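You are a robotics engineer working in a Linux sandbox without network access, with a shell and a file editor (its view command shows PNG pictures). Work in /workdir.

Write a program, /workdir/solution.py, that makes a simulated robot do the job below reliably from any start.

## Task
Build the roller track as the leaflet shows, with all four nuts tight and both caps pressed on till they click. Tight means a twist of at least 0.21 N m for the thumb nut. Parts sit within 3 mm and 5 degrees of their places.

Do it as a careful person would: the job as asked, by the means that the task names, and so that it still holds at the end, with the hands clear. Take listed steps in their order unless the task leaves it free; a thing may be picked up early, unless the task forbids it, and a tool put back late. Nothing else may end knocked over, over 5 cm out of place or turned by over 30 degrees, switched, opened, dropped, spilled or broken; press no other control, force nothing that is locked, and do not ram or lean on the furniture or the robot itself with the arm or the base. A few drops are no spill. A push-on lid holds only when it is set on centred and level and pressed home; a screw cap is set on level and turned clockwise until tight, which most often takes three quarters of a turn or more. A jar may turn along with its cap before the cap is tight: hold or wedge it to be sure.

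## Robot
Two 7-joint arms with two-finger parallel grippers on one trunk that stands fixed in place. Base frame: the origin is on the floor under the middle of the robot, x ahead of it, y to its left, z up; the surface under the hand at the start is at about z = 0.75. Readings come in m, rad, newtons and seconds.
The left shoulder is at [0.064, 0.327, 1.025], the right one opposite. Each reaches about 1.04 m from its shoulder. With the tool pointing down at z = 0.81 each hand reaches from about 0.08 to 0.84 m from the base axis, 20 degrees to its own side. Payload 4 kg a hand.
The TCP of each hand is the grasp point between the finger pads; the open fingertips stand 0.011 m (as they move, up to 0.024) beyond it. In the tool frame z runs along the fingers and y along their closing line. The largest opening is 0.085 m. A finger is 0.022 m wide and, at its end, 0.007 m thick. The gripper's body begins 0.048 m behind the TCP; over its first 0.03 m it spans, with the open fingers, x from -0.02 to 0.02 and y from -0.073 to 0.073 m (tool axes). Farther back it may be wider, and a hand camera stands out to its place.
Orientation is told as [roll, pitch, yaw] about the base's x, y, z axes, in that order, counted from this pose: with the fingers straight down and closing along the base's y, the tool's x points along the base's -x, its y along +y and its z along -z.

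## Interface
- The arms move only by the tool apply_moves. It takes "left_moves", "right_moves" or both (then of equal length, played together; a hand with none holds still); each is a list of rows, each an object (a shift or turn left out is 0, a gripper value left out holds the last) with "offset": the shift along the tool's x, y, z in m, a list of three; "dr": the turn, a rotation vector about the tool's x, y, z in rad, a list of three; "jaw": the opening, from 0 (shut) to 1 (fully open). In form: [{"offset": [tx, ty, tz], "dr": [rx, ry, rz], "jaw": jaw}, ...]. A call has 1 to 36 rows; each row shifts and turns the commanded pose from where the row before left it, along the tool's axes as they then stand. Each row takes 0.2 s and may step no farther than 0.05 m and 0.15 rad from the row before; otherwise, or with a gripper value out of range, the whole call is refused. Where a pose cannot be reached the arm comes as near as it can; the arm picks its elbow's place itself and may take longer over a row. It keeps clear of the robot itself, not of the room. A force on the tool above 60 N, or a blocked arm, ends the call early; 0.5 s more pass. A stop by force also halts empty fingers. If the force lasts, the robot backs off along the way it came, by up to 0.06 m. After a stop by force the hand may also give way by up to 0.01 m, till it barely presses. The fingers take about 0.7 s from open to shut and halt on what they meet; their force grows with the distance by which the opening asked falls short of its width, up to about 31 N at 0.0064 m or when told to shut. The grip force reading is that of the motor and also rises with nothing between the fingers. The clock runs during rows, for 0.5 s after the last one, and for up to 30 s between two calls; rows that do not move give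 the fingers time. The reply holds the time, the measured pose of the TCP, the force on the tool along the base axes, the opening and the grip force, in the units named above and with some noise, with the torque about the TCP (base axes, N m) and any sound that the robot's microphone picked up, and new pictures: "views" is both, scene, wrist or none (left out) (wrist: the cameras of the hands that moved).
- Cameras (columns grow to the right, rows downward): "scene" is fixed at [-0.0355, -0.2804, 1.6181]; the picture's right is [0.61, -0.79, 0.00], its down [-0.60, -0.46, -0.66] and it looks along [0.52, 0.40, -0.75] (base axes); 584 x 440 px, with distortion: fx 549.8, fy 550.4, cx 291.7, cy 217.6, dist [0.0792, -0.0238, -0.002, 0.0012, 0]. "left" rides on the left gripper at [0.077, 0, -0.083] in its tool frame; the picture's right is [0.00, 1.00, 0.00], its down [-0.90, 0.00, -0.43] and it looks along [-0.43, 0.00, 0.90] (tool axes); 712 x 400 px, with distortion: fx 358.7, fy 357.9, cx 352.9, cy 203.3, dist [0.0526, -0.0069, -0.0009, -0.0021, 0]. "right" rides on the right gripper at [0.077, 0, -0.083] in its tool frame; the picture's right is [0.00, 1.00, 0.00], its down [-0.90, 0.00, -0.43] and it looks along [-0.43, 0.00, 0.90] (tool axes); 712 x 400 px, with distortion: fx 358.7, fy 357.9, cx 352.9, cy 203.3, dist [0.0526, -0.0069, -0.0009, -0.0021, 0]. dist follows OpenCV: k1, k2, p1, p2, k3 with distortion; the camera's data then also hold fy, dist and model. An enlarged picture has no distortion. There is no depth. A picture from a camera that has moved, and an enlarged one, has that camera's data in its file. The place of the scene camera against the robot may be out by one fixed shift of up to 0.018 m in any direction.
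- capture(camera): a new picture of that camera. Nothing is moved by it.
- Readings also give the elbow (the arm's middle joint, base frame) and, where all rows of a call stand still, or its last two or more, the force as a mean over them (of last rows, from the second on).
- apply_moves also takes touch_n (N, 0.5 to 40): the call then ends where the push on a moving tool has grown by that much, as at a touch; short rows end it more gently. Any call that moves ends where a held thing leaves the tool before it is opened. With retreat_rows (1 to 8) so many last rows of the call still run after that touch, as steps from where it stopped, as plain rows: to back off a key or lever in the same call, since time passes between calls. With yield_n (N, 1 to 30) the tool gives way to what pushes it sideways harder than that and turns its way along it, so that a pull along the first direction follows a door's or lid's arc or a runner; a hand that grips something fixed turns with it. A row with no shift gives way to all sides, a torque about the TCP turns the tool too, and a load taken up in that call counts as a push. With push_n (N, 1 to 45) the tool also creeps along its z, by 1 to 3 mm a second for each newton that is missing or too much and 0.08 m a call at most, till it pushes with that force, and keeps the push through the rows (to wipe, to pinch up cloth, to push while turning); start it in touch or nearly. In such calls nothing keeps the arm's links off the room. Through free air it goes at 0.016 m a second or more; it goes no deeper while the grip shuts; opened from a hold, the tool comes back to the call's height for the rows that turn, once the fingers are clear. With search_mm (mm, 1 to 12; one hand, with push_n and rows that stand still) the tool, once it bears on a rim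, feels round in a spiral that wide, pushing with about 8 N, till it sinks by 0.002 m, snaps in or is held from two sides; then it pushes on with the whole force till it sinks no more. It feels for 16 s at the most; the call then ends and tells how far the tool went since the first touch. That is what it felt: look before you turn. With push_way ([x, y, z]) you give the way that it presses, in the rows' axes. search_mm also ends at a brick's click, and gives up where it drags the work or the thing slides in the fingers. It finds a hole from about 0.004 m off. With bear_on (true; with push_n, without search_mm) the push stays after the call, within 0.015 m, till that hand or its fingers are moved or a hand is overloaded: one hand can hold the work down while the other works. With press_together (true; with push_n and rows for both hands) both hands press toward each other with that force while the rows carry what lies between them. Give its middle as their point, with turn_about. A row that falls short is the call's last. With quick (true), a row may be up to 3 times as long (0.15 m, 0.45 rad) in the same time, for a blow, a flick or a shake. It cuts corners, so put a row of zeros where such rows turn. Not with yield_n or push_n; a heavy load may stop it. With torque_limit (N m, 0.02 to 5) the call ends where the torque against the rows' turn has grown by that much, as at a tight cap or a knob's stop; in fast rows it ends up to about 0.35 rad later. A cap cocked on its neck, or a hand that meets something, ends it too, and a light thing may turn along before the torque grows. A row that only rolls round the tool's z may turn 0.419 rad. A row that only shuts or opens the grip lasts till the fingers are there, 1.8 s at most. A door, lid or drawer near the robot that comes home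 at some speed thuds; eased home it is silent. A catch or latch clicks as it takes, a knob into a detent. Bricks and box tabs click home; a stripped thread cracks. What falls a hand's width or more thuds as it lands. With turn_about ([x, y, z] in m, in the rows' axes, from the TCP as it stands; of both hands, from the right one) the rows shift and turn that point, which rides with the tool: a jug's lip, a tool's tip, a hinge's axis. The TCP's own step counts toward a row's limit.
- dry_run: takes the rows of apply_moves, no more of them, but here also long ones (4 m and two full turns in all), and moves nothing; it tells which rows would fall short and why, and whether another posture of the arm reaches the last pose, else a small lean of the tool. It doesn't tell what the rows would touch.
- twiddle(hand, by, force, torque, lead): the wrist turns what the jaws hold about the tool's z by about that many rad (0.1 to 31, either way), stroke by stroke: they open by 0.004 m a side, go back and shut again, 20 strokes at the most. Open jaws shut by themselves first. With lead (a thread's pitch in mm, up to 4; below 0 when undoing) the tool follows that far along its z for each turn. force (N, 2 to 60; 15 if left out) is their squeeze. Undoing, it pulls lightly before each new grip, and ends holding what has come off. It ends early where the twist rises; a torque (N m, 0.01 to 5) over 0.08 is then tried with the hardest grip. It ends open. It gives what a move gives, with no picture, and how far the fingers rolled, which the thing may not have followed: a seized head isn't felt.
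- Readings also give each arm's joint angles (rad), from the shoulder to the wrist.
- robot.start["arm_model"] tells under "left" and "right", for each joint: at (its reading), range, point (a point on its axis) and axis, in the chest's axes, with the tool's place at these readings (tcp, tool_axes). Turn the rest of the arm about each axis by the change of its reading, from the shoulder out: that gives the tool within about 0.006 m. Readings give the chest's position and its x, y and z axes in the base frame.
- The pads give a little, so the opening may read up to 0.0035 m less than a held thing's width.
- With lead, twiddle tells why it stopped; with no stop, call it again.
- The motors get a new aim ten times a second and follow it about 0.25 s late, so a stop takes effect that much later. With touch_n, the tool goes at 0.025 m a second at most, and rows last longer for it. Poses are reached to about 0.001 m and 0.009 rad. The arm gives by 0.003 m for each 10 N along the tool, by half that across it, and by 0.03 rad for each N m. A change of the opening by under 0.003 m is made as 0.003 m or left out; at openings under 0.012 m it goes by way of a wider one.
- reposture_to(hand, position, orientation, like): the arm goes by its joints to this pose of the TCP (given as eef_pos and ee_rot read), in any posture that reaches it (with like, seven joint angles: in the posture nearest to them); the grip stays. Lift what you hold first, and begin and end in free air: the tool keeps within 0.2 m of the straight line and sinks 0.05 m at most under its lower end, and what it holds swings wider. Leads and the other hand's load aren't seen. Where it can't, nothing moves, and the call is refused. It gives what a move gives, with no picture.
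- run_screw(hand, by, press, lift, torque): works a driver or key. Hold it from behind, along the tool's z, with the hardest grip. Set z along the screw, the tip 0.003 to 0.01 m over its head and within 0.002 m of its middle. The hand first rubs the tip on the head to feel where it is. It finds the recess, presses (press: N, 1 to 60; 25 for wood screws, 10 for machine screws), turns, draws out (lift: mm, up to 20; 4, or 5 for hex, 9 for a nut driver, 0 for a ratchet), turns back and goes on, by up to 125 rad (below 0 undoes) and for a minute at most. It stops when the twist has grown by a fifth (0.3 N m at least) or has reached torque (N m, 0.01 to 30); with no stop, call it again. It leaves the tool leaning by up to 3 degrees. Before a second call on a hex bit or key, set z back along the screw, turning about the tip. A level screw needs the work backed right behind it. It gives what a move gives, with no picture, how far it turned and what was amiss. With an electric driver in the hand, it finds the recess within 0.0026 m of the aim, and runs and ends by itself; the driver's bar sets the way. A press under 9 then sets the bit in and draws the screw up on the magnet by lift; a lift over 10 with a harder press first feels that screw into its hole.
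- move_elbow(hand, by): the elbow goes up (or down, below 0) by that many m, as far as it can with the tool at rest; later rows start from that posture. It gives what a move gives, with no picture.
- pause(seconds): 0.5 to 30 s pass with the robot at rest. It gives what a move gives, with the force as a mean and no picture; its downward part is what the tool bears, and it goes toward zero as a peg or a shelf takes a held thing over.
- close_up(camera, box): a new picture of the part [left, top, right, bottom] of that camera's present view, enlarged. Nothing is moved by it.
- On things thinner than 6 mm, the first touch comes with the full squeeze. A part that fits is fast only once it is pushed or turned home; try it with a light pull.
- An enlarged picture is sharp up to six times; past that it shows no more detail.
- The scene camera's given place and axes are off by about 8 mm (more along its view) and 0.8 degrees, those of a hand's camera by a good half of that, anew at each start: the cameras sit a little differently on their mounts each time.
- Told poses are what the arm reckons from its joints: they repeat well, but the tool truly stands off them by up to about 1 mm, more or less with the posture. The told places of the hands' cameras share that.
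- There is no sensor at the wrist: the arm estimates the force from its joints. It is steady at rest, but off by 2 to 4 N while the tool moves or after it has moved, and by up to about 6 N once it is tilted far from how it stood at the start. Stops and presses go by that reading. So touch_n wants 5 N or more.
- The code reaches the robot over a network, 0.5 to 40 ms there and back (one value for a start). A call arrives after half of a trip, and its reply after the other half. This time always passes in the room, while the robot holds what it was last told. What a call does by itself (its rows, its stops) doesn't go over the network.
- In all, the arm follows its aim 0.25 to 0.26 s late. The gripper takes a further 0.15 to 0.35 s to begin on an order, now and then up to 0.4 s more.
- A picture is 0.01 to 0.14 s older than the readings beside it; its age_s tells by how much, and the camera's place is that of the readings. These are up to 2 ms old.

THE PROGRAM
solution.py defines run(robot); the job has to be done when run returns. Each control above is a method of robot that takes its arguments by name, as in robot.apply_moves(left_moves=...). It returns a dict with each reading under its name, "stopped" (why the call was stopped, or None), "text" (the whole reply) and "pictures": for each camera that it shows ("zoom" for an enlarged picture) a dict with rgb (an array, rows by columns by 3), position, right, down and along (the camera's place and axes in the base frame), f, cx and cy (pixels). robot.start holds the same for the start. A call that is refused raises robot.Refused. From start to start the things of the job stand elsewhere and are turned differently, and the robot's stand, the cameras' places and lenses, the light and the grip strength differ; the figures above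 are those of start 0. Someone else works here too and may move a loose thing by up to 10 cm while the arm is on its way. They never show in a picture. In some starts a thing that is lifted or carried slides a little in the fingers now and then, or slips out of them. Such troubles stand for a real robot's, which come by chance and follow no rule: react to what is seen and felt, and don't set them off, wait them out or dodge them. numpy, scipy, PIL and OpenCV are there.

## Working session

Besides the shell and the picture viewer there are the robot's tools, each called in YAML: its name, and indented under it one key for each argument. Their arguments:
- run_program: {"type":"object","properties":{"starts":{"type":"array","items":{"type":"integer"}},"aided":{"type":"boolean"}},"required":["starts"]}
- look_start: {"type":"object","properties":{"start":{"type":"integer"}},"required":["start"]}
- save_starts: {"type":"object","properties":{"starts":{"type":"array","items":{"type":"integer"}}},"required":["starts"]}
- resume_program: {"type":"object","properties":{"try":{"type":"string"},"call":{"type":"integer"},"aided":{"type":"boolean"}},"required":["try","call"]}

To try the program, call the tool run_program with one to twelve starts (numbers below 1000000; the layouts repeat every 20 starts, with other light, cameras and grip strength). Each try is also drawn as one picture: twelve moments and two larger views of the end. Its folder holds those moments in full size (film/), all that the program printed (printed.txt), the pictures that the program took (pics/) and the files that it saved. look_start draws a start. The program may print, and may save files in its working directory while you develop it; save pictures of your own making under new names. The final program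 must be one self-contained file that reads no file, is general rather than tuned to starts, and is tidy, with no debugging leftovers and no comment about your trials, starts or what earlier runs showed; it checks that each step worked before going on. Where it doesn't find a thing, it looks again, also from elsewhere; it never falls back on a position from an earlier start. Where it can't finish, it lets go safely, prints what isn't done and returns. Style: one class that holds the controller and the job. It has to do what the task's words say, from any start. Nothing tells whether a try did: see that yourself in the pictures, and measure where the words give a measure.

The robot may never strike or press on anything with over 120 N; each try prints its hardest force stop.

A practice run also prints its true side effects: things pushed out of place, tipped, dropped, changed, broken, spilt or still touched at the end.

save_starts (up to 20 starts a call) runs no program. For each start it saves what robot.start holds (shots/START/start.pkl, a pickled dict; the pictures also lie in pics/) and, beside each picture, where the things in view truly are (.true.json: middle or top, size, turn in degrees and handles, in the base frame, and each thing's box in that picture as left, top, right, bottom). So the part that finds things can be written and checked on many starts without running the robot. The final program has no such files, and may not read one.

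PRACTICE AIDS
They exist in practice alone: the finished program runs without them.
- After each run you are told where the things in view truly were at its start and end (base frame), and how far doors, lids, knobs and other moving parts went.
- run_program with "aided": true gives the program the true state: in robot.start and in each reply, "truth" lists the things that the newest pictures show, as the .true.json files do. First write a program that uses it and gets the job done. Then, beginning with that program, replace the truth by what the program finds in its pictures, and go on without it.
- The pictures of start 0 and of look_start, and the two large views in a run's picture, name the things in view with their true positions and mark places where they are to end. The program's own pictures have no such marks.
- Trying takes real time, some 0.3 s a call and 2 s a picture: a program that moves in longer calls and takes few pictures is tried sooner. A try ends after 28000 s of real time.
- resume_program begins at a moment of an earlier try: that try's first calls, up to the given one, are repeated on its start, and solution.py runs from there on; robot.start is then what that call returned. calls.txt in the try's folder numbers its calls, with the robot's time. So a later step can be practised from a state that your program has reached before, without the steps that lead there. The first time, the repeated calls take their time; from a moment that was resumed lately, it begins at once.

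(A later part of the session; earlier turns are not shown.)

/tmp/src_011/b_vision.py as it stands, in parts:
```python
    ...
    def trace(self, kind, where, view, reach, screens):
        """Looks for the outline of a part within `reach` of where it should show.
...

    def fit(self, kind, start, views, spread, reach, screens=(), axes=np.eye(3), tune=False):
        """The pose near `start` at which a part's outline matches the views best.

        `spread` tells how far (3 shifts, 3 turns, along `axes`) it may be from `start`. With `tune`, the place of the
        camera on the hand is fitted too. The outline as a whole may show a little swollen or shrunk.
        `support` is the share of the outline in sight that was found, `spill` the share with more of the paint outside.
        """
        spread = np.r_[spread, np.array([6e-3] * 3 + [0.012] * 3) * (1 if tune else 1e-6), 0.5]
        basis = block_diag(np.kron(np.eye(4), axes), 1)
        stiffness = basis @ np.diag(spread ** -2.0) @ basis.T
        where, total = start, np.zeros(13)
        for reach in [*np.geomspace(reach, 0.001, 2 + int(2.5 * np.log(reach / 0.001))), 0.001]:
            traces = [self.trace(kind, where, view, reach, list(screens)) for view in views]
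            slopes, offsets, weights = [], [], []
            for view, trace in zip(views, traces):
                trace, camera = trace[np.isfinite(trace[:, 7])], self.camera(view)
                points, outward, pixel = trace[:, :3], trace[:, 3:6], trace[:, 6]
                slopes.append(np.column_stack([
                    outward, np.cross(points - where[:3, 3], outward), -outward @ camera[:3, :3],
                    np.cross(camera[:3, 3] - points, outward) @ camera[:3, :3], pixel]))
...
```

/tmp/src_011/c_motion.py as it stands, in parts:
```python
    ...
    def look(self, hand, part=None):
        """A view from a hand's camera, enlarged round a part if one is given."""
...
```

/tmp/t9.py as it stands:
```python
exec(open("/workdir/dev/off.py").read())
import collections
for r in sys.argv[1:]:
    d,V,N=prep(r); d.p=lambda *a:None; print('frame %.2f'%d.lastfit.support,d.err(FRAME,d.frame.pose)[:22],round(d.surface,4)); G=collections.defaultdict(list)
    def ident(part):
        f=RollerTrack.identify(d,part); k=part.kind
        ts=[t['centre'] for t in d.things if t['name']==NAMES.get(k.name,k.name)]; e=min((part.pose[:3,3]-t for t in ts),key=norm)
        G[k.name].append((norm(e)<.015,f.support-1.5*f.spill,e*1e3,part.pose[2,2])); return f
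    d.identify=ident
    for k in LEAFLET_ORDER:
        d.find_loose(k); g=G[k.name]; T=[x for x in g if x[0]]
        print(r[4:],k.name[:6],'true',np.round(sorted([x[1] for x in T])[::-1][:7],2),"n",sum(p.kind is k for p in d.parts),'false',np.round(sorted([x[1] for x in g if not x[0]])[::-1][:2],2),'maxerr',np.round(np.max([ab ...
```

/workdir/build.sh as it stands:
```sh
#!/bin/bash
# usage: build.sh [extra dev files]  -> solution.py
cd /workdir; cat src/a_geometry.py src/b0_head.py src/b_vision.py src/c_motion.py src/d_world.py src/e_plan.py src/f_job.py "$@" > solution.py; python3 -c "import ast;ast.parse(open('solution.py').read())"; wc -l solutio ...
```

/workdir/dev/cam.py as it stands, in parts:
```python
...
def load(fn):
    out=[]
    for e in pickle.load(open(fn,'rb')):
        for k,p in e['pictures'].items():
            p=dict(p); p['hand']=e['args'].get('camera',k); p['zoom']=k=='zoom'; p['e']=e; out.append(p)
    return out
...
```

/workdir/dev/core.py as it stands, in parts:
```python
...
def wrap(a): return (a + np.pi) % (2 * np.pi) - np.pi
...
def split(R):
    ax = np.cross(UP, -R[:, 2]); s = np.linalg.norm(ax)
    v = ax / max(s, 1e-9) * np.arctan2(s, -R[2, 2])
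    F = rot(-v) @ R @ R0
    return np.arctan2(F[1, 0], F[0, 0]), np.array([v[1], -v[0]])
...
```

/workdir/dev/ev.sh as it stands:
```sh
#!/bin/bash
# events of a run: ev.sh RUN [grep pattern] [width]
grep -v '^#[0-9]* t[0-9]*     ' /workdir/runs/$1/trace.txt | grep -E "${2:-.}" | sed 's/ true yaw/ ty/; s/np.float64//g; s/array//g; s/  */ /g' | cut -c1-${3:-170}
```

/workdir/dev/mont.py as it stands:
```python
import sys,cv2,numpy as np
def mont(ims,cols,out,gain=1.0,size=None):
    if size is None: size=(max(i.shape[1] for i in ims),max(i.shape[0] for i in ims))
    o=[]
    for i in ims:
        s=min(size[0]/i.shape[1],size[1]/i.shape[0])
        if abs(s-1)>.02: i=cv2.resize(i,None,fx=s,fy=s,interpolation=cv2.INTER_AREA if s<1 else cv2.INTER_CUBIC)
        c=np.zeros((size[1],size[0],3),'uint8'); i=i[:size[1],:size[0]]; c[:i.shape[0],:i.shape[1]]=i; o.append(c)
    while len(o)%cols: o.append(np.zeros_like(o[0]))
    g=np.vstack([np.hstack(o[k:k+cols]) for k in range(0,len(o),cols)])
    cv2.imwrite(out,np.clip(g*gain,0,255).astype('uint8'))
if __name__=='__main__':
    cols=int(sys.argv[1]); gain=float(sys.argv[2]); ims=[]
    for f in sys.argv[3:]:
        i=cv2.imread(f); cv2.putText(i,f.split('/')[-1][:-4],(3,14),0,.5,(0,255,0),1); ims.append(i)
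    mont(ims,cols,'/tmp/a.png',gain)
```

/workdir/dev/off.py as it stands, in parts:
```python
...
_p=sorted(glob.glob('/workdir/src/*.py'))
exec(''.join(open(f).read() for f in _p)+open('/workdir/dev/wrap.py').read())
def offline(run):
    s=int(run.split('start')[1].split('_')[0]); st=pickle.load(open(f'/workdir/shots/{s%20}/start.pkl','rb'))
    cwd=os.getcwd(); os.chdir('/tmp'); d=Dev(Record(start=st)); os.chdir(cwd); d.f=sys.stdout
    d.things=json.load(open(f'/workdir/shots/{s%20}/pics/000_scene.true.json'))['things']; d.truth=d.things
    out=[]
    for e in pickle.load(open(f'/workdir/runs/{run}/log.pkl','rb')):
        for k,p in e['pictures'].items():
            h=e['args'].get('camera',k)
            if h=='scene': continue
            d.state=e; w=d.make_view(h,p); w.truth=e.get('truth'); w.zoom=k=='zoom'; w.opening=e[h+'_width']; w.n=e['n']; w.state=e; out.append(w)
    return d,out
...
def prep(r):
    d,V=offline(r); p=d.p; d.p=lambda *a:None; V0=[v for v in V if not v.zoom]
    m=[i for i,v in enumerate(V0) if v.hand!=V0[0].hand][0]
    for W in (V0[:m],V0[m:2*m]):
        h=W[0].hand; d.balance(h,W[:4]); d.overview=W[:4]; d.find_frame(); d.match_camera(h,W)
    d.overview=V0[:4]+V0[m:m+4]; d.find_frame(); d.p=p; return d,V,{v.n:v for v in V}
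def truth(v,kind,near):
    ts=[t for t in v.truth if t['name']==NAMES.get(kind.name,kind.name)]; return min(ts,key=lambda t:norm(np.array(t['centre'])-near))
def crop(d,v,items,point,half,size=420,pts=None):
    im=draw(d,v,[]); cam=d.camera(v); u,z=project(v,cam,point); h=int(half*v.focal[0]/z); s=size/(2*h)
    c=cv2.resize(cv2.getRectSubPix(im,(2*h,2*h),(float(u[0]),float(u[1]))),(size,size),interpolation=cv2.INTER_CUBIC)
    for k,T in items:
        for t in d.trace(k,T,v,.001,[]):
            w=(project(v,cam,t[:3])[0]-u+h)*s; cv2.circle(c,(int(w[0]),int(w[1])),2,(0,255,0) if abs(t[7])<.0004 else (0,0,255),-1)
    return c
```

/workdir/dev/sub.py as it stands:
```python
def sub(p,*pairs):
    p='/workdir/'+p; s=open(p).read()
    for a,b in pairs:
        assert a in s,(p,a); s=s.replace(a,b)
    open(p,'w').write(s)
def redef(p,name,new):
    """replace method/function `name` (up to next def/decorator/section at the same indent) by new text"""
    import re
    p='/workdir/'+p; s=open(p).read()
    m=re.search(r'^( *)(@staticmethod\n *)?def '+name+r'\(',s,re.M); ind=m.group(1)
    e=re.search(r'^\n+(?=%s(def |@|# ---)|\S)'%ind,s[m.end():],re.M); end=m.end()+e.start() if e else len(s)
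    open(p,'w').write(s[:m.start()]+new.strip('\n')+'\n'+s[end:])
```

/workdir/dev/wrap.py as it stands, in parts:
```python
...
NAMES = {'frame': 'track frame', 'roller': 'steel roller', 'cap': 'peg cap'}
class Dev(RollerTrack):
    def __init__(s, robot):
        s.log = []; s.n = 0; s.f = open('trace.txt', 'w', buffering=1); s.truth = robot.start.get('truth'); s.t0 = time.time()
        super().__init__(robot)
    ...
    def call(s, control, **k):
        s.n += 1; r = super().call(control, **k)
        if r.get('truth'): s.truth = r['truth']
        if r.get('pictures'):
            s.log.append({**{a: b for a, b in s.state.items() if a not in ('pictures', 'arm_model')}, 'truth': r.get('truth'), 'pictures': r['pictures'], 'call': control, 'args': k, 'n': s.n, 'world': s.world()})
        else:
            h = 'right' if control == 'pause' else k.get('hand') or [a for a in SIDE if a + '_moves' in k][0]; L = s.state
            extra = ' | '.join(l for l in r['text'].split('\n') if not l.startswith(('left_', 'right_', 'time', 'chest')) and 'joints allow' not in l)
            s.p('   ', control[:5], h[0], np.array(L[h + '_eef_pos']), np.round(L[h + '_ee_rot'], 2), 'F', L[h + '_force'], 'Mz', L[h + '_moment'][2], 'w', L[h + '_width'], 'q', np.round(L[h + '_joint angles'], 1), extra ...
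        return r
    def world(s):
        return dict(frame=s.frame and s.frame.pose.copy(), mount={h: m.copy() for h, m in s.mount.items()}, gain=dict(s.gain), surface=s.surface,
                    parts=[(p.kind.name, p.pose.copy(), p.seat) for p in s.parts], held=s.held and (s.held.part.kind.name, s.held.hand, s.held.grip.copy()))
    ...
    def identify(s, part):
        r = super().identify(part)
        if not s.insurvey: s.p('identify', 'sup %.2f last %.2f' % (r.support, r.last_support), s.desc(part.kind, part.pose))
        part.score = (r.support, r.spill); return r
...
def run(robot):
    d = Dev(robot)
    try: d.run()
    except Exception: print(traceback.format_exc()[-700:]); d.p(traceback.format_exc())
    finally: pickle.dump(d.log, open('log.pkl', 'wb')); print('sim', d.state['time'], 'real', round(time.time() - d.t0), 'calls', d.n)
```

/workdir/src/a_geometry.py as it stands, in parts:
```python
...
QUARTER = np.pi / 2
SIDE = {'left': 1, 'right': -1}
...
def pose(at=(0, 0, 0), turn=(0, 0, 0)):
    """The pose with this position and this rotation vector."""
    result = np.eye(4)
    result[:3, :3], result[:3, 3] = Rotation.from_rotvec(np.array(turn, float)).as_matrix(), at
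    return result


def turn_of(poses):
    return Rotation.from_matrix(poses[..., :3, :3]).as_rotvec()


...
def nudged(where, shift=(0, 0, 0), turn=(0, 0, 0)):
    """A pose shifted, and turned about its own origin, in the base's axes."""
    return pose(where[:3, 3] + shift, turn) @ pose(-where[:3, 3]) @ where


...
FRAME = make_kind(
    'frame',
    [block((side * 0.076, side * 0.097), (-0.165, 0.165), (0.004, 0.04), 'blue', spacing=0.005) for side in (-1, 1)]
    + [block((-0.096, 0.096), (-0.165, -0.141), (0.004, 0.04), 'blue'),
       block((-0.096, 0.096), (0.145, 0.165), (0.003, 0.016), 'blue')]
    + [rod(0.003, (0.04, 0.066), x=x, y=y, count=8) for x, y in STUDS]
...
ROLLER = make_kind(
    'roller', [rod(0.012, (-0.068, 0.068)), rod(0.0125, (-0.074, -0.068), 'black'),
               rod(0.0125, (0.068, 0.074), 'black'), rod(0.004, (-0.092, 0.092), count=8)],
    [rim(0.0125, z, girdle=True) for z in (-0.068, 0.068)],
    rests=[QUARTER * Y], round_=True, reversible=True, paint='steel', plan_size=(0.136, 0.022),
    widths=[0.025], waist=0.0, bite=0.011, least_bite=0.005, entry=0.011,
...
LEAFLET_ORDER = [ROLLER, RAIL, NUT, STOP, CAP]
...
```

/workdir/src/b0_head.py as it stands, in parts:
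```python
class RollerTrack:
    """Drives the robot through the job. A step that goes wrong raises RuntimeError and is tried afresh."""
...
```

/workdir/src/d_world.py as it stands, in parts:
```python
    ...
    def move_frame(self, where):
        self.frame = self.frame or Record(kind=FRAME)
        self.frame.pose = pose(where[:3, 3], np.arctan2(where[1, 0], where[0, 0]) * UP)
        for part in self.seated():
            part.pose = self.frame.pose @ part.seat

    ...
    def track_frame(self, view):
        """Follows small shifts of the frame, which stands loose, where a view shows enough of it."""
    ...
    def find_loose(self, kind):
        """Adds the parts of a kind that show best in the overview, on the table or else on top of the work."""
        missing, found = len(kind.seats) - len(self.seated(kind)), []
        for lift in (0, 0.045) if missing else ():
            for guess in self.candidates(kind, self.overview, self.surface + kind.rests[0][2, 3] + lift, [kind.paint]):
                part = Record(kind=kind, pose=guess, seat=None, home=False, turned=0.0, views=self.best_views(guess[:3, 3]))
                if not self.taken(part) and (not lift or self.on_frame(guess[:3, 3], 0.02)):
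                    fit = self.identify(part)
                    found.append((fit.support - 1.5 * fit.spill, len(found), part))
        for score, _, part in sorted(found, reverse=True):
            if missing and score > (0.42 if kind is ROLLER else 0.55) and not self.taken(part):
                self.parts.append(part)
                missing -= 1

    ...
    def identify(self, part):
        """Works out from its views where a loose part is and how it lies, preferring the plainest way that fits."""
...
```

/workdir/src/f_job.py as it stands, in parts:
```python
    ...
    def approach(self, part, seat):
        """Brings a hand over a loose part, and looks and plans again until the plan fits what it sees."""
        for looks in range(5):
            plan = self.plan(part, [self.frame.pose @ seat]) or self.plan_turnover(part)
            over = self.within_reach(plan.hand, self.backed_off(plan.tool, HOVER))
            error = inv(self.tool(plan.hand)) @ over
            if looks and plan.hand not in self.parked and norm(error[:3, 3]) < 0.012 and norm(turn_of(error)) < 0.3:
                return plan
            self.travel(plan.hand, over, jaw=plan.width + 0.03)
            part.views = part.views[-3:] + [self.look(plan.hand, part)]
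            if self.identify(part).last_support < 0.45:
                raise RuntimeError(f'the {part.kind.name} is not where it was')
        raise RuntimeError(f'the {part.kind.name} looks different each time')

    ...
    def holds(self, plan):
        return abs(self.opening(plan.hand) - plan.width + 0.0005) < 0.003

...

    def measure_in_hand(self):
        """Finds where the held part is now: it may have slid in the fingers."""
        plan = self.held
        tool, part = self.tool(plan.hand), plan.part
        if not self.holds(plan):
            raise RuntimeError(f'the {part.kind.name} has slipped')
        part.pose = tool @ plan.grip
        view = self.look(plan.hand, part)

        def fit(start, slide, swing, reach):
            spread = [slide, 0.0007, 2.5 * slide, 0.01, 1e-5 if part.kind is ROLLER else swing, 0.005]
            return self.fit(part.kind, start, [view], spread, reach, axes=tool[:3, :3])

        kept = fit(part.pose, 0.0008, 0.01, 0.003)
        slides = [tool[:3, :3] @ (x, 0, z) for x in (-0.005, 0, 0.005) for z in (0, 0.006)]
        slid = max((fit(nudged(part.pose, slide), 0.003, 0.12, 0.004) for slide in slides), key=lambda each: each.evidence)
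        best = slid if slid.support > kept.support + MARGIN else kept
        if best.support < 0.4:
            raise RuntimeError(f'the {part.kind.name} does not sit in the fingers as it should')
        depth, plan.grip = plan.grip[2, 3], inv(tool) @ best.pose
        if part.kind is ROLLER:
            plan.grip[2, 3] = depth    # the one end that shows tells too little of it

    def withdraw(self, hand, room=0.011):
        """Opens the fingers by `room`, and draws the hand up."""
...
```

```bash
cd /workdir && python3 - <<'E'
exec(open('/workdir/dev/sub.py').read())
redef('src/f_job.py','measure_in_hand','''
    def measure_in_hand(self):
        """Finds where the held part is now: it may have slid in the fingers."""
        plan = self.held
        tool, part = self.tool(plan.hand), plan.part
        if not self.holds(plan):
            raise RuntimeError(f'the {part.kind.name} has slipped')
        part.pose = tool @ plan.grip
        view = self.look(plan.hand, part)

        def fit(along, down, swing, slide=(0, 0, 0)):
            if part.kind is ROLLER:    # the one end that shows tells next to nothing of its height and tilt
                down, swing = 0.0005, 1e-5
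            return self.fit(part.kind, part.pose, [view], [along, 0.0007, down, 0.01, swing, 0.005], 0.0035,
                            axes=tool[:3, :3], slide=tool[:3, :3] @ slide)

        kept = fit(0.0008, 0.002, 0.01)
        slid = max((fit(0.004, 0.007, 0.12, (x, 0, z)) for x in (-0.005, 0, 0.005) for z in (0, 0.006)),
                   key=lambda each: each.evidence)
        best = slid if slid.support > kept.support + 0.07 else kept
        if best.support < 0.4:
            raise RuntimeError(f'the {part.kind.name} does not sit in the fingers as it should')
        plan.grip = inv(tool) @ best.pose
''')
sub('src/b_vision.py',("axes=np.eye(3), tune=False):","axes=np.eye(3), slide=(0, 0, 0), tune=False):"),
("        where, total = start, np.zeros(13)\n","        where, total = nudged(start, slide), np.r_[slide, np.zeros(10)]\n"),
("""it may be from `start`. With `tune`, the place of the
        camera on the hand is fitted too. The outline as a whole may show a little swollen or shrunk.""","""it may be from `start`; the search begins `slide`
        away. With `tune`, the camera's place on the hand is fitted too. The outline may show a little swollen or shrunk."""))
E
(python3 /tmp/u8.py 011_start0 011_start2 011_start3 > /tmp/o1 & python3 /tmp/u8.py 011_start9 011_start13 > /tmp/o2; wait; cat /tmp/o1 /tmp/o2)
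```

```text
0  ller -1.3  0.0    0 s0.81|-1.2 -2.9    0|-1.2 -5.9    0|-1.4  0.0    0| 3.5 -2.0  -79| 0.3 -0.0  100
0  ller -0.8 -0.1    0 s0.82|-0.7 -3.0    0|-0.7 -6.0    0|-0.9 -0.1    0| 3.9 -2.0  -79| 0.7  0.0  100
0  ller -1.2 -0.0    0 s0.85|-1.2 -3.0    0|-1.1 -6.0    0|-1.3  0.0    0| 3.4 -2.0  -79| 0.3 -0.0  100
0  rail -0.0  0.1    0 s0.84|-0.0  0.1    0|-0.0 -0.3   -3|-4.0  0.1    0| 4.0 -0.3  -14| 0.0  0.4    4
0  rail  0.0  0.7   -1 s0.85| 0.1 -0.5   -2| 0.1 -1.8   -4|-4.0  1.2   -1| 4.0 -2.1  -74| 0.1  1.1   -1
0   nut  0.3 -0.1    1 s0.78| 0.5 -0.4    2| 1.1 -1.1   22| 0.7 -0.6   15| 1.0 -1.0   20| 1.1 -1.0   24
0   nut  0.1 -0.0    1 s0.76| 0.4 -0.4    2| 0.6 -0.7    2|-1.7  2.2   -2| 0.6 -0.6   19| 0.6 -0.5   26
0  stop  0.0  0.0    0 s0.85| 0.2 -0.6   -1| 0.3 -1.4   -3| 0.1  0.4    6| 0.2  0.1    5| 0.2  0.3    8
0   cap  0.4 -0.2    0 s0.71| 0.7 -0.7    0| 1.0 -1.2    0| 0.7 -0.7    0| 1.2 -1.4   -6| 0.9 -0.9    0
0   cap  0.3 -0.1    2 s0.72| 0.6 -0.5    1| 0.9 -1.1    1|-1.9  2.9    3| 0.8 -0.8    6| 0.1  0.2   89
2  ller -0.3  0.1    0 s0.64|-0.1 -2.9    0| 0.1 -5.8    0|-0.8  0.2    0|-0.3 -2.0  -79| 0.8  0.2   99
2  ller -0.9  0.1    0 s0.63|-0.6 -2.8    0|-0.4 -5.8    0|-1.5  0.2    0|-1.0 -2.0  -79| 0.5  0.0   99
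2  ller -1.0  0.1    0 s0.67|-0.8 -2.9    0|-0.5 -5.9    0|-1.4  0.2    0|-1.1 -2.0  -79| 0.1  0.1  100
3  ller  0.4  0.0    0 s0.81| 0.7 -3.0    0| 1.1 -6.1    0| 0.4  0.0    0|-0.6 -1.9  -79| 2.4  0.1   99
3  ller  0.2  0.2    0 s0.70| 0.5 -2.8    0| 0.9 -6.1    0| 0.2  0.2    0|-0.8 -1.9  -80| 2.2  0.1   99
3  ller  0.1  0.0    0 s0.86| 0.4 -3.1    0| 0.6 -6.1    0| 0.1  0.0    0|-1.1 -1.9  -80| 2.0  0.1   99
3  rail -0.0  0.1   -1 s0.85|-0.0 -1.4   -2|-0.0 -3.0   -4|-4.0  0.0   -1| 4.0 -2.3  -77|-0.0 -0.4  -12
3  rail -0.0 -0.1    0 s0.87|-0.0 -1.5   -2|-0.0 -2.9   -3|-4.0 -0.1   -1| 4.0 -2.5  -76|-0.0 -0.1    0
3   nut  0.4 -0.5    2 s0.85| 0.6 -0.8    2| 0.9 -1.1    3| 1.0 -1.2   27| 1.3 -1.5   30| 1.3 -1.5   37
3   nut  0.3 -0.5    1 s0.88| 0.5 -0.8    1| 0.8 -1.1    2| 0.7 -0.9   17| 1.0 -1.3   19| 1.0 -1.2   26
9  ller -0.9 -0.0    0 s0.83|-0.5 -3.0    0|-0.1 -6.0    0|-1.0  0.2    0|-1.8 -2.1  -79| 1.3  0.1   99
9  ller -0.8 -0.0    0 s0.79|-0.3 -3.0    0| 0.1 -6.0    0|-0.9  0.2    0|-2.4 -2.0  -79| 2.1  0.2  100
9  ller -0.4 -0.0    0 s0.77| 0.1 -3.0    0| 0.5 -5.9    0|-0.5  0.2    0|-2.0 -2.0  -79| 2.6  0.2   99
9  rail -0.0 -0.4    0 s0.85|-0.0 -1.9   -1|-0.0 -3.4   -2|-4.0 -0.3    0| 4.0 -2.8  -75|-0.0 -0.7    0
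9  rail  0.0  0.5   -1 s0.82| 0.0 -1.9   -1|-0.0 -3.5   -2|-4.0  0.7   -1| 4.0 -2.2  -77|-0.0  0.9   -8
9   nut  0.3 -0.5    1 s0.77| 0.6 -0.8    2| 0.8 -1.1    2| 0.9 -1.1   23| 1.3 -1.5   27| 1.1 -1.0   90
9   nut  0.3 -0.4    1 s0.77| 0.6 -0.8    2| 0.8 -1.1    2|-1.8  2.1   -3| 1.3 -1.5   25| 1.2 -1.4   32
9  stop -0.4 -0.2    2 s0.83|-0.4 -0.8    0|-0.4 -1.4   -2|-1.5 -0.0  -13|-0.0  0.3   13| 0.5  1.1   29
9   cap -0.1 -0.1    1 s0.50| 0.3 -0.5    2| 0.3 -0.4   13|-2.7  3.2   -2| 0.6 -0.8   18| 0.5 -0.4   89
9   cap -0.0  0.0    1 s0.73| 0.3 -0.5    1| 0.6 -0.9    0|-2.3  3.1    1| 0.2 -0.3    5|-0.1  0.2   11
13 ller  0.4  0.0    0 s0.82| 0.9 -2.9    0| 1.3 -5.9    0| 0.4  0.0    0|-0.7 -2.0  -79| 2.8  0.2   99
13 ller  0.4  0.0    0 s0.87| 0.8 -2.9    0| 1.3 -5.9    0| 0.4  0.0    0|-0.8 -2.0  -79| 2.7  0.2  100
13 ller  0.7  0.0    0 s0.85| 1.1 -2.9    0| 1.5 -5.9    0| 0.7  0.0    0|-0.2 -2.0  -79| 2.9  0.2  100
13 rail -0.0  0.3    0 s0.85|-0.0 -1.4   -2|-0.0 -0.4   -9|-4.0  0.2    0| 4.0 -2.3  -76| 0.0  2.0   92
13 rail -0.0  0.1    0 s0.88|-0.0 -1.6    0|-0.0 -0.5   -1|-4.0  0.3    0| 4.0 -2.4  -76| 0.0  0.9   17
13  nut  0.5 -0.5    0 s0.80| 0.8 -0.9    0| 1.6 -1.7   18| 1.3 -1.4   12| 1.6 -1.8   15| 1.6 -1.7   22
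13  nut  0.4 -0.4    0 s0.83| 0.6 -0.7    1| 0.9 -1.0    1| 0.9 -0.9   15| 1.2 -1.3   18| 1.2 -1.2   24
13 stop  0.1 -0.0    0 s0.91| 0.3 -0.7   -2| 0.5 -1.4   -4| 0.1  0.1    2| 0.3 -0.1    5| 0.4  0.3   15
13  cap  0.3 -0.4    1 s0.70| 0.6 -0.7    1| 0.8 -1.0    1| 0.3 -0.3   10| 0.7 -0.9    8| 0.2 -0.2   88
13  cap  0.1  0.0   -1 s0.72| 0.4 -0.4   -1| 0.7 -0.7   -1|-2.0  2.5    0| 0.6 -0.6   -9| 0.3 -0.3   -1
```

```bash
cd /workdir && cat > /tmp/u9.py <<'E'
exec(open('/workdir/dev/off.py').read())
for r in sys.argv[1:]:
    d,V,N=prep(r); F0=d.frame.pose.copy(); d.p=lambda *a:None; out=[]
    L=open(f'/workdir/runs/{r}/trace.txt').read().split('\n')
    for i,l in enumerate(L):
        if ' track ' in l and ' roller ' in L[i-1] and 'inhand' in L[i-1] and len(out)<7:
            v=N[int(l.split()[0][1:])]; d.state=v.state; d.move_frame(F0); t=truth(v,ROLLER,v.tool[:3,3]); T=pose(t['centre'],QUARTER*Y)
            d.held=Record(grip=inv(v.tool)@T,part=Record(kind=ROLLER))
            d.track_frame(v); out.append('%.2f %s %.0f'%(d.lastfit.support,np.round((d.frame.pose-F0)[:2,3]*1e3,1),turn_of(d.frame.pose)[2]*1e3))
    print(r[9:],' | '.join(out))
E
(python3 /tmp/u9.py 011_start0 011_start2 011_start3 > /tmp/o1; python3 /tmp/t9.py 011_start0 011_start2 011_start3 >> /tmp/o1 & python3 /tmp/u9.py 011_start9 011_start13 011_start19 > /tmp/o2; python3 /tmp/t9.py 011_start9 011_start13 011_start19 >> /tmp/o2; wait; cat /tmp/o1 /tmp/o2 | sed 's/  */ /g' | cut -c1-210)
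```

```text
0 0.84 [ 0. -0.5] 1 | 0.61 [ 0.3 -1.3] 1 | 0.33 [0. 0.] 2 | 0.73 [-0.2 -0.4] 0 | 0.72 [-0.1 -0.5] -0 | 0.57 [-0.4 -0.9] 0
2 0.88 [-0. -0.9] -1 | 0.90 [-0. -0.6] -1 | 0.89 [-0. -1.] -1 | 0.89 [-0. -0.8] -1 | 0.89 [-0. -0.1] -0 | 0.90 [ 0.1 -0.7] -0 | 0.87 [-0. -1.] -1
3 0.87 [-0. -1.3] -1 | 0.53 [0. 0.] 2 | 0.37 [0. 0.] 2 | 0.39 [0. 0.] 2 | 0.72 [ 0. -0.7] 2 | 0.73 [ 0.4 -1. ] -0 | 0.63 [ 1. -1.1] 1
frame 0.93 err [-0.6 -0.3 -0.8] t 0.7567
start0 roller true [0.82 0.8 0.8 0.78 0.77 0.77] n 6 false [0.58 0.25] maxerr [1.6 0.5 3.3] zz 
start0 guide true [0.96 0.96] n 2 false [0.37 0.34] maxerr [0.8 0.5 0.5] zz [1. 1.]
start0 thumb true [0.94 0.93 0.81 0.66] n 4 false [0.56 0.35] maxerr [0.6 0.9 2. ] zz [1. 1. 1. 0.76]
start0 end st true [0.96] n 1 false [] maxerr [0.1 0.8 0.5] zz [1.]
start0 cap true [0.79 0.72] n 2 false [0.53 0.5 ] maxerr [0.5 1.3 1.3] zz [1. 1.]
frame 0.93 err [-0.3 0.7 -1.6] t 0.7559
start2 roller true [0.76 0.73 0.72 0.72 0.71 0.63] n 6 false [0.47 0.34] maxerr [0.8 1.1 2.8] zz 
start2 guide true [0.97 0.95] n 2 false [0.37 0.35] maxerr [0.8 0.6 1.5] zz [1. 1.]
start2 thumb true [0.94 0.9 0.79 0.77] n 4 false [0.47 0.44] maxerr [5.4 3.7 4.9] zz [1. 1. 1. 1.]
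start2 end st true [0.95] n 1 false [0.] maxerr [0.2 0.4 1.8] zz [1.]
start2 cap true [0.8 0.77] n 2 false [0.43 0.38] maxerr [0.5 0.4 1.9] zz [1. 1.]
frame 0.90 err [ 0.2 1. -1.5] t 0.756
start3 roller true [0.78 0.77 0.77 0.76 0.76 0.75] n 6 false [0.35 0.17] maxerr [1.1 0.5 2.2] zz 
start3 guide true [0.92 0.92] n 2 false [0.45 0.41] maxerr [0.1 0.1 0.8] zz [1. 1.]
start3 thumb true [0.94 0.94 0.92 0.68] n 4 false [0.56 0.35] maxerr [1.4 1.1 2.5] zz [1. 1. 1. 1.]
start3 end st true [0.94] n 1 false [] maxerr [1.1 1.3 1.9] zz [1.]
start3 cap true [0.82 0.81] n 2 false [ 0.53 -0.01] maxerr [2. 1.6 2.3] zz [1. 1.]
9 0.91 [-0.6 -0.2] -4 | 0.89 [-0.5 -0.3] -5 | 0.86 [-0.5 -0.3] -5 | 0.89 [-0.5 -0.6] -5 | 0.91 [-0.6 -0.1] -5 | 0.89 [-0.9 -0.3] -5 | 0.89 [-0.6 -0.3] -4
13 0.91 [ 0.2 -0.2] -2 | 0.81 [-0.1 -0.6] -1 | 0.55 [0. 0.] 0 | 0.56 [ 0.2 -1.8] 0 | 0.44 [0. 0.] 0 | 0.73 [-0.3 -0.1] 1 | 0.76 [-0.2 -0.2] 1
19 0.92 [0.5 0.3] 0 | 0.89 [0.4 0.1] 1 | 0.55 [0. 0.] -0 | 0.73 [0.6 0.1] -0 | 0.76 [0.6 0.2] -1 | 0.71 [0.9 0. ] 1
frame 0.89 err [-0.4 -0. -0.9] t 0.7566
start9 roller true [0.73 0.72 0.71 0.71 0.7 0.7 ] n 6 false [0.22 0.14] maxerr [0.5 0.8 2.3] zz 
start9 guide true [0.94 0.93] n 2 false [0.42 0.32] maxerr [0.6 0.6 0.1] zz [1. 1.]
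start9 thumb true [0.94 0.93 0.92 0.92] n 4 false [0.43 0.41] maxerr [0.4 0.8 2. ] zz [1. 1. 1. 1.]
start9 end st true [0.9 0.89] n 1 false [] maxerr [0.6 0.9 2.3] zz [-0. -0.]
start9 cap true [0.8 0.77] n 2 false [0.16] maxerr [0.5 0.1 1.5] zz [1. 1.]
frame 0.94 err [ 0.5 -0.5 -0.8] t 0.7567
start13 roller true [0.78 0.74 0.74 0.73 0.72 0.72] n 6 false [0.38 0.23] maxerr [0.8 0.8 1.3] zz 
start13 guide true [0.94 0.92] n 2 false [0.39 0.34] maxerr [0.6 0.8 0. ] zz [1. 1.]
start13 thumb true [0.95 0.95 0.9 0.85] n 4 false [0.63 0.61] maxerr [0.9 0.6 1.7] zz [1. 1. 1. 1.]
start13 end st true [0.87] n 1 false [] maxerr [1.3 0. 1.2] zz [1.]
start13 cap true [0.83 0.8 ] n 2 false [0.43 0.39] maxerr [0.7 0.3 1. ] zz [1. 1.]
frame 0.93 err [ 0.5 -1. -0.3] t 0.7572
start19 roller true [0.77 0.75 0.75 0.74 0.74 0.73] n 6 false [0.22 0.15] maxerr [1. 1.6 0.6] zz 
start19 guide true [0.96 0.94] n 2 false [0.57 0.49] maxerr [0.4 1.2 1.1] zz [1. 1.]
start19 thumb true [0.95 0.95 0.93 0.7 ] n 4 false [0.25 0.18] maxerr [0.9 0.9 1. ] zz [1. 1. 1. 1.]
start19 end st true [0.95] n 1 false [] maxerr [0.7 1. 0.4] zz [1.]
start19 cap true [0.86 0.8 ] n 2 false [] maxerr [1. 0.5 1. ] zz [ 1. -1.]
```

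```bash
cd /workdir && cat runs/011*/trace.txt | grep ' identify ' | awk '{k=$8; if(!(k in m)||($7<m[k]&&$7>0))m[k]=$7} END{for(k in m)print k,m[k]}'; dev/ev.sh 011_start0 'identify.*nut' 160; cat > /tmp/u10.py <<'E'
exec(open('/workdir/dev/off.py').read())
ims=[]
for r in sys.argv[1:]:
    d,V,N=prep(r); d.p=lambda *a:None
    def ident(part):
        f=RollerTrack.identify(d,part); k=part.kind
        ts=[t['centre'] for t in d.things if t['name']==NAMES.get(k.name,k.name)]; e=min((part.pose[:3,3]-t for t in ts),key=norm)
        if norm(e)>.015 and f.support-1.5*f.spill>.49:
            print(r,k.name,part.pose[:3,3],np.round(part.pose[:3,2],1),len(part.views),'%.2f %.2f'%(f.support,f.spill)); ims.append(crop(d,part.views[0],[(k,part.pose)],part.pose[:3,3],.05 if k.plan_size[0]<.1 else .17,300))
        return f
    d.identify=ident
    for k in LEAFLET_ORDER: d.find_loose(k)
mont(ims,5,'/tmp/a.png')
E
python3 /tmp/u10.py 011_start0 011_start3 011_start13 011_start19
```

```text
end 0.80
cap 0.83
guide 0.90
thumb 0.80
roller 0.71
#189 t264 identify sup 0.91 last 0.86 thumb nut [ 0.578 -0.1551 0.7654] z[0. 0. 1.] x[0.638 0.77 ] err [-1. -0.1 -0.6] ty 29.0 tilt 0
#206 t283 identify sup 0.82 last 0.80 thumb nut [ 0.3618 -0.1701 0.7661] z[-0. 0. 1.] x[-0.917 0.399] err [-1.2 -0.1 0.1] ty 109.0 tilt 0
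#226 t315 identify sup 0.84 last 0.83 thumb nut [ 0.6252 -0.2708 0.7608] z[ 0.7 -0.25 0.67] x[ 0.635 -0.226] err [-0.8 -0.8 -1.2] ty -45.0 tilt 48
#245 t347 identify sup 0.91 last 0.88 thumb nut [ 0.5047 -0.2913 0.7581] z[0. 0. 1.] x[-0.875 -0.485] err [-1.3 -0.3 0.1] ty 33.0 tilt 0
011_start0 roller [0.6097 0.6143 0.7688] [ 1.   0.1 -0. ] 1 0.62 0.02
011_start0 thumb nut [0.6325 0.6204 0.7638] [0.5 0.4 0.8] 1 0.65 0.06
011_start0 cap [0.615  0.6216 0.7642] [ 0. -1. -0.] 1 0.64 0.07
011_start0 cap [0.5541 0.6145 0.7647] [-0.2 -1.  -0. ] 1 0.61 0.08
011_start3 thumb nut [0.8017 0.5728 0.7638] [-0.3  0.6  0.8] 1 0.66 0.07
011_start3 cap [0.8979 0.2157 0.765 ] [-0.7 -0.7 -0. ] 1 0.65 0.08
011_start13 thumb nut [0.684  0.5197 0.7638] [0.6 0.1 0.8] 1 0.70 0.05
011_start13 thumb nut [0.8836 0.4899 0.7653] [-0.2  1.   0. ] 1 0.61 0.00
011_start19 guide rail [0.4188 0.2784 0.7653] [-0.  0.  1.] 4 0.61 0.03
011_start19 guide rail [0.4711 0.278  0.7648] [-0.  0.  1.] 4 0.55 0.04
```

View /tmp/a.png

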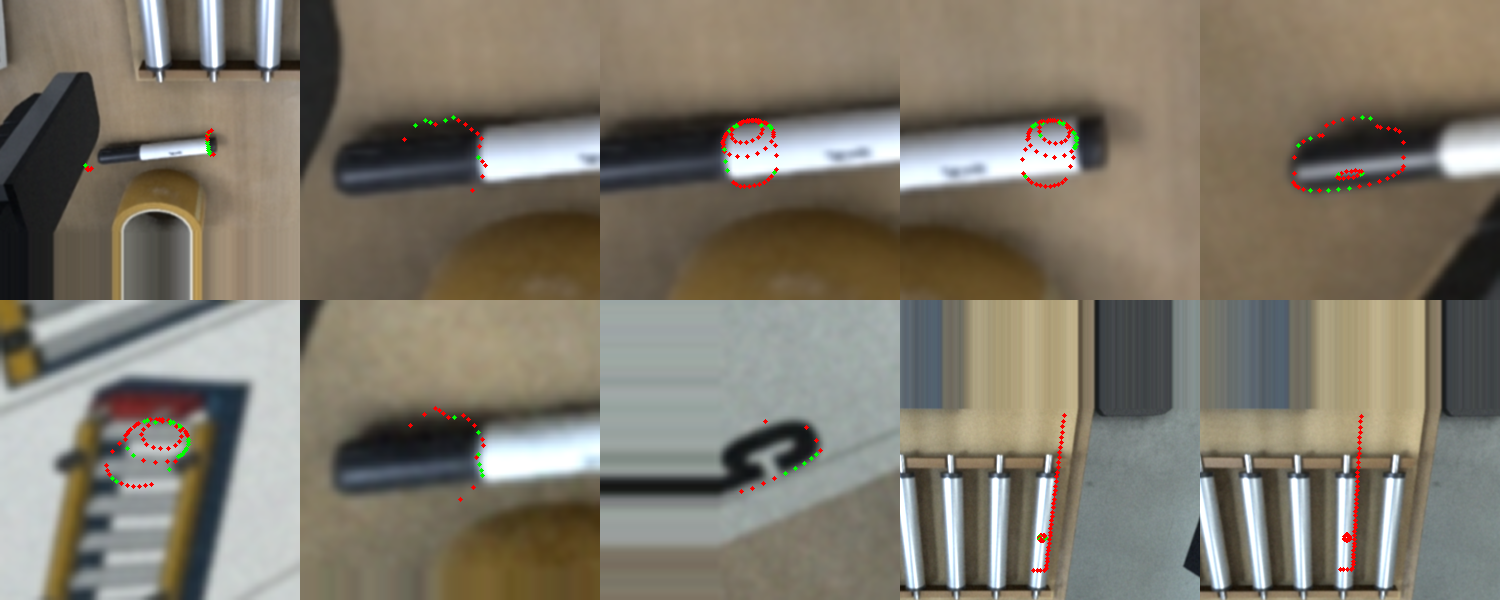

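```bash
cd /workdir && python3 - <<'E'
exec(open('/workdir/dev/sub.py').read())
sub('src/f_job.py',("""            if self.identify(part).last_support < 0.45:
""","""            fit = self.identify(part)
            if fit.last_support - fit.spill < 0.55:
"""))
sub('dev/wrap.py',("s.log = []; s.n = 0;","s.log = open('log.pkl', 'wb'); s.n = 0;"),
("s.log.append({**{a","pickle.dump({**{a"),("'world': s.world()})","'world': s.world()}, s.log); s.log.flush()"),
("pickle.dump(d.log, open('log.pkl', 'wb')); ",""),
("'sup %.2f last %.2f' % (r.support, r.last_support)","'sup %.2f last %.2f spill %.2f' % (r.support, r.last_support, r.spill)"))
sub('dev/off.py',("    for e in pickle.load(open(f'/workdir/runs/{run}/log.pkl','rb')):","    for e in entries(run):"),
("def offline(run):","""def entries(run):
    f=open(f'/workdir/runs/{run}/log.pkl','rb')
    while True:
        try: e=pickle.load(f)
        except EOFError: return
        yield from e if isinstance(e,list) else [e]
def restore(d,v):
    w=v.state['world']; d.state=v.state; d.mount=w['mount']; d.gain=w['gain']; d.surface=w['surface']; K={k.name:k for k in LEAFLET_ORDER}
    d.calibrated=set(SIDE); d.frame=Record(kind=FRAME,pose=w['frame']); d.parts=[Record(kind=K[n],pose=p,seat=s,home=False,turned=0,views=[]) for n,p,s in w['parts']]
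    h=w['held']; d.held=h and Record(hand=h[1],grip=h[2].copy(),width=K[h[0]].widths[0],part=Record(kind=K[h[0]])); d.truth=v.truth or d.truth
def offline(run):"""))
E
./build.sh dev/wrap.py; df -h /workdir | tail -1; du -sh runs; free -m | head -2
```

```text
1224 solution.py
/dev/vda        252G  3.1G   79G   4% /
1.6G	runs
               total        used        free      shared  buff/cache   available
Mem:            3984         348        3017          13         842        3636
```

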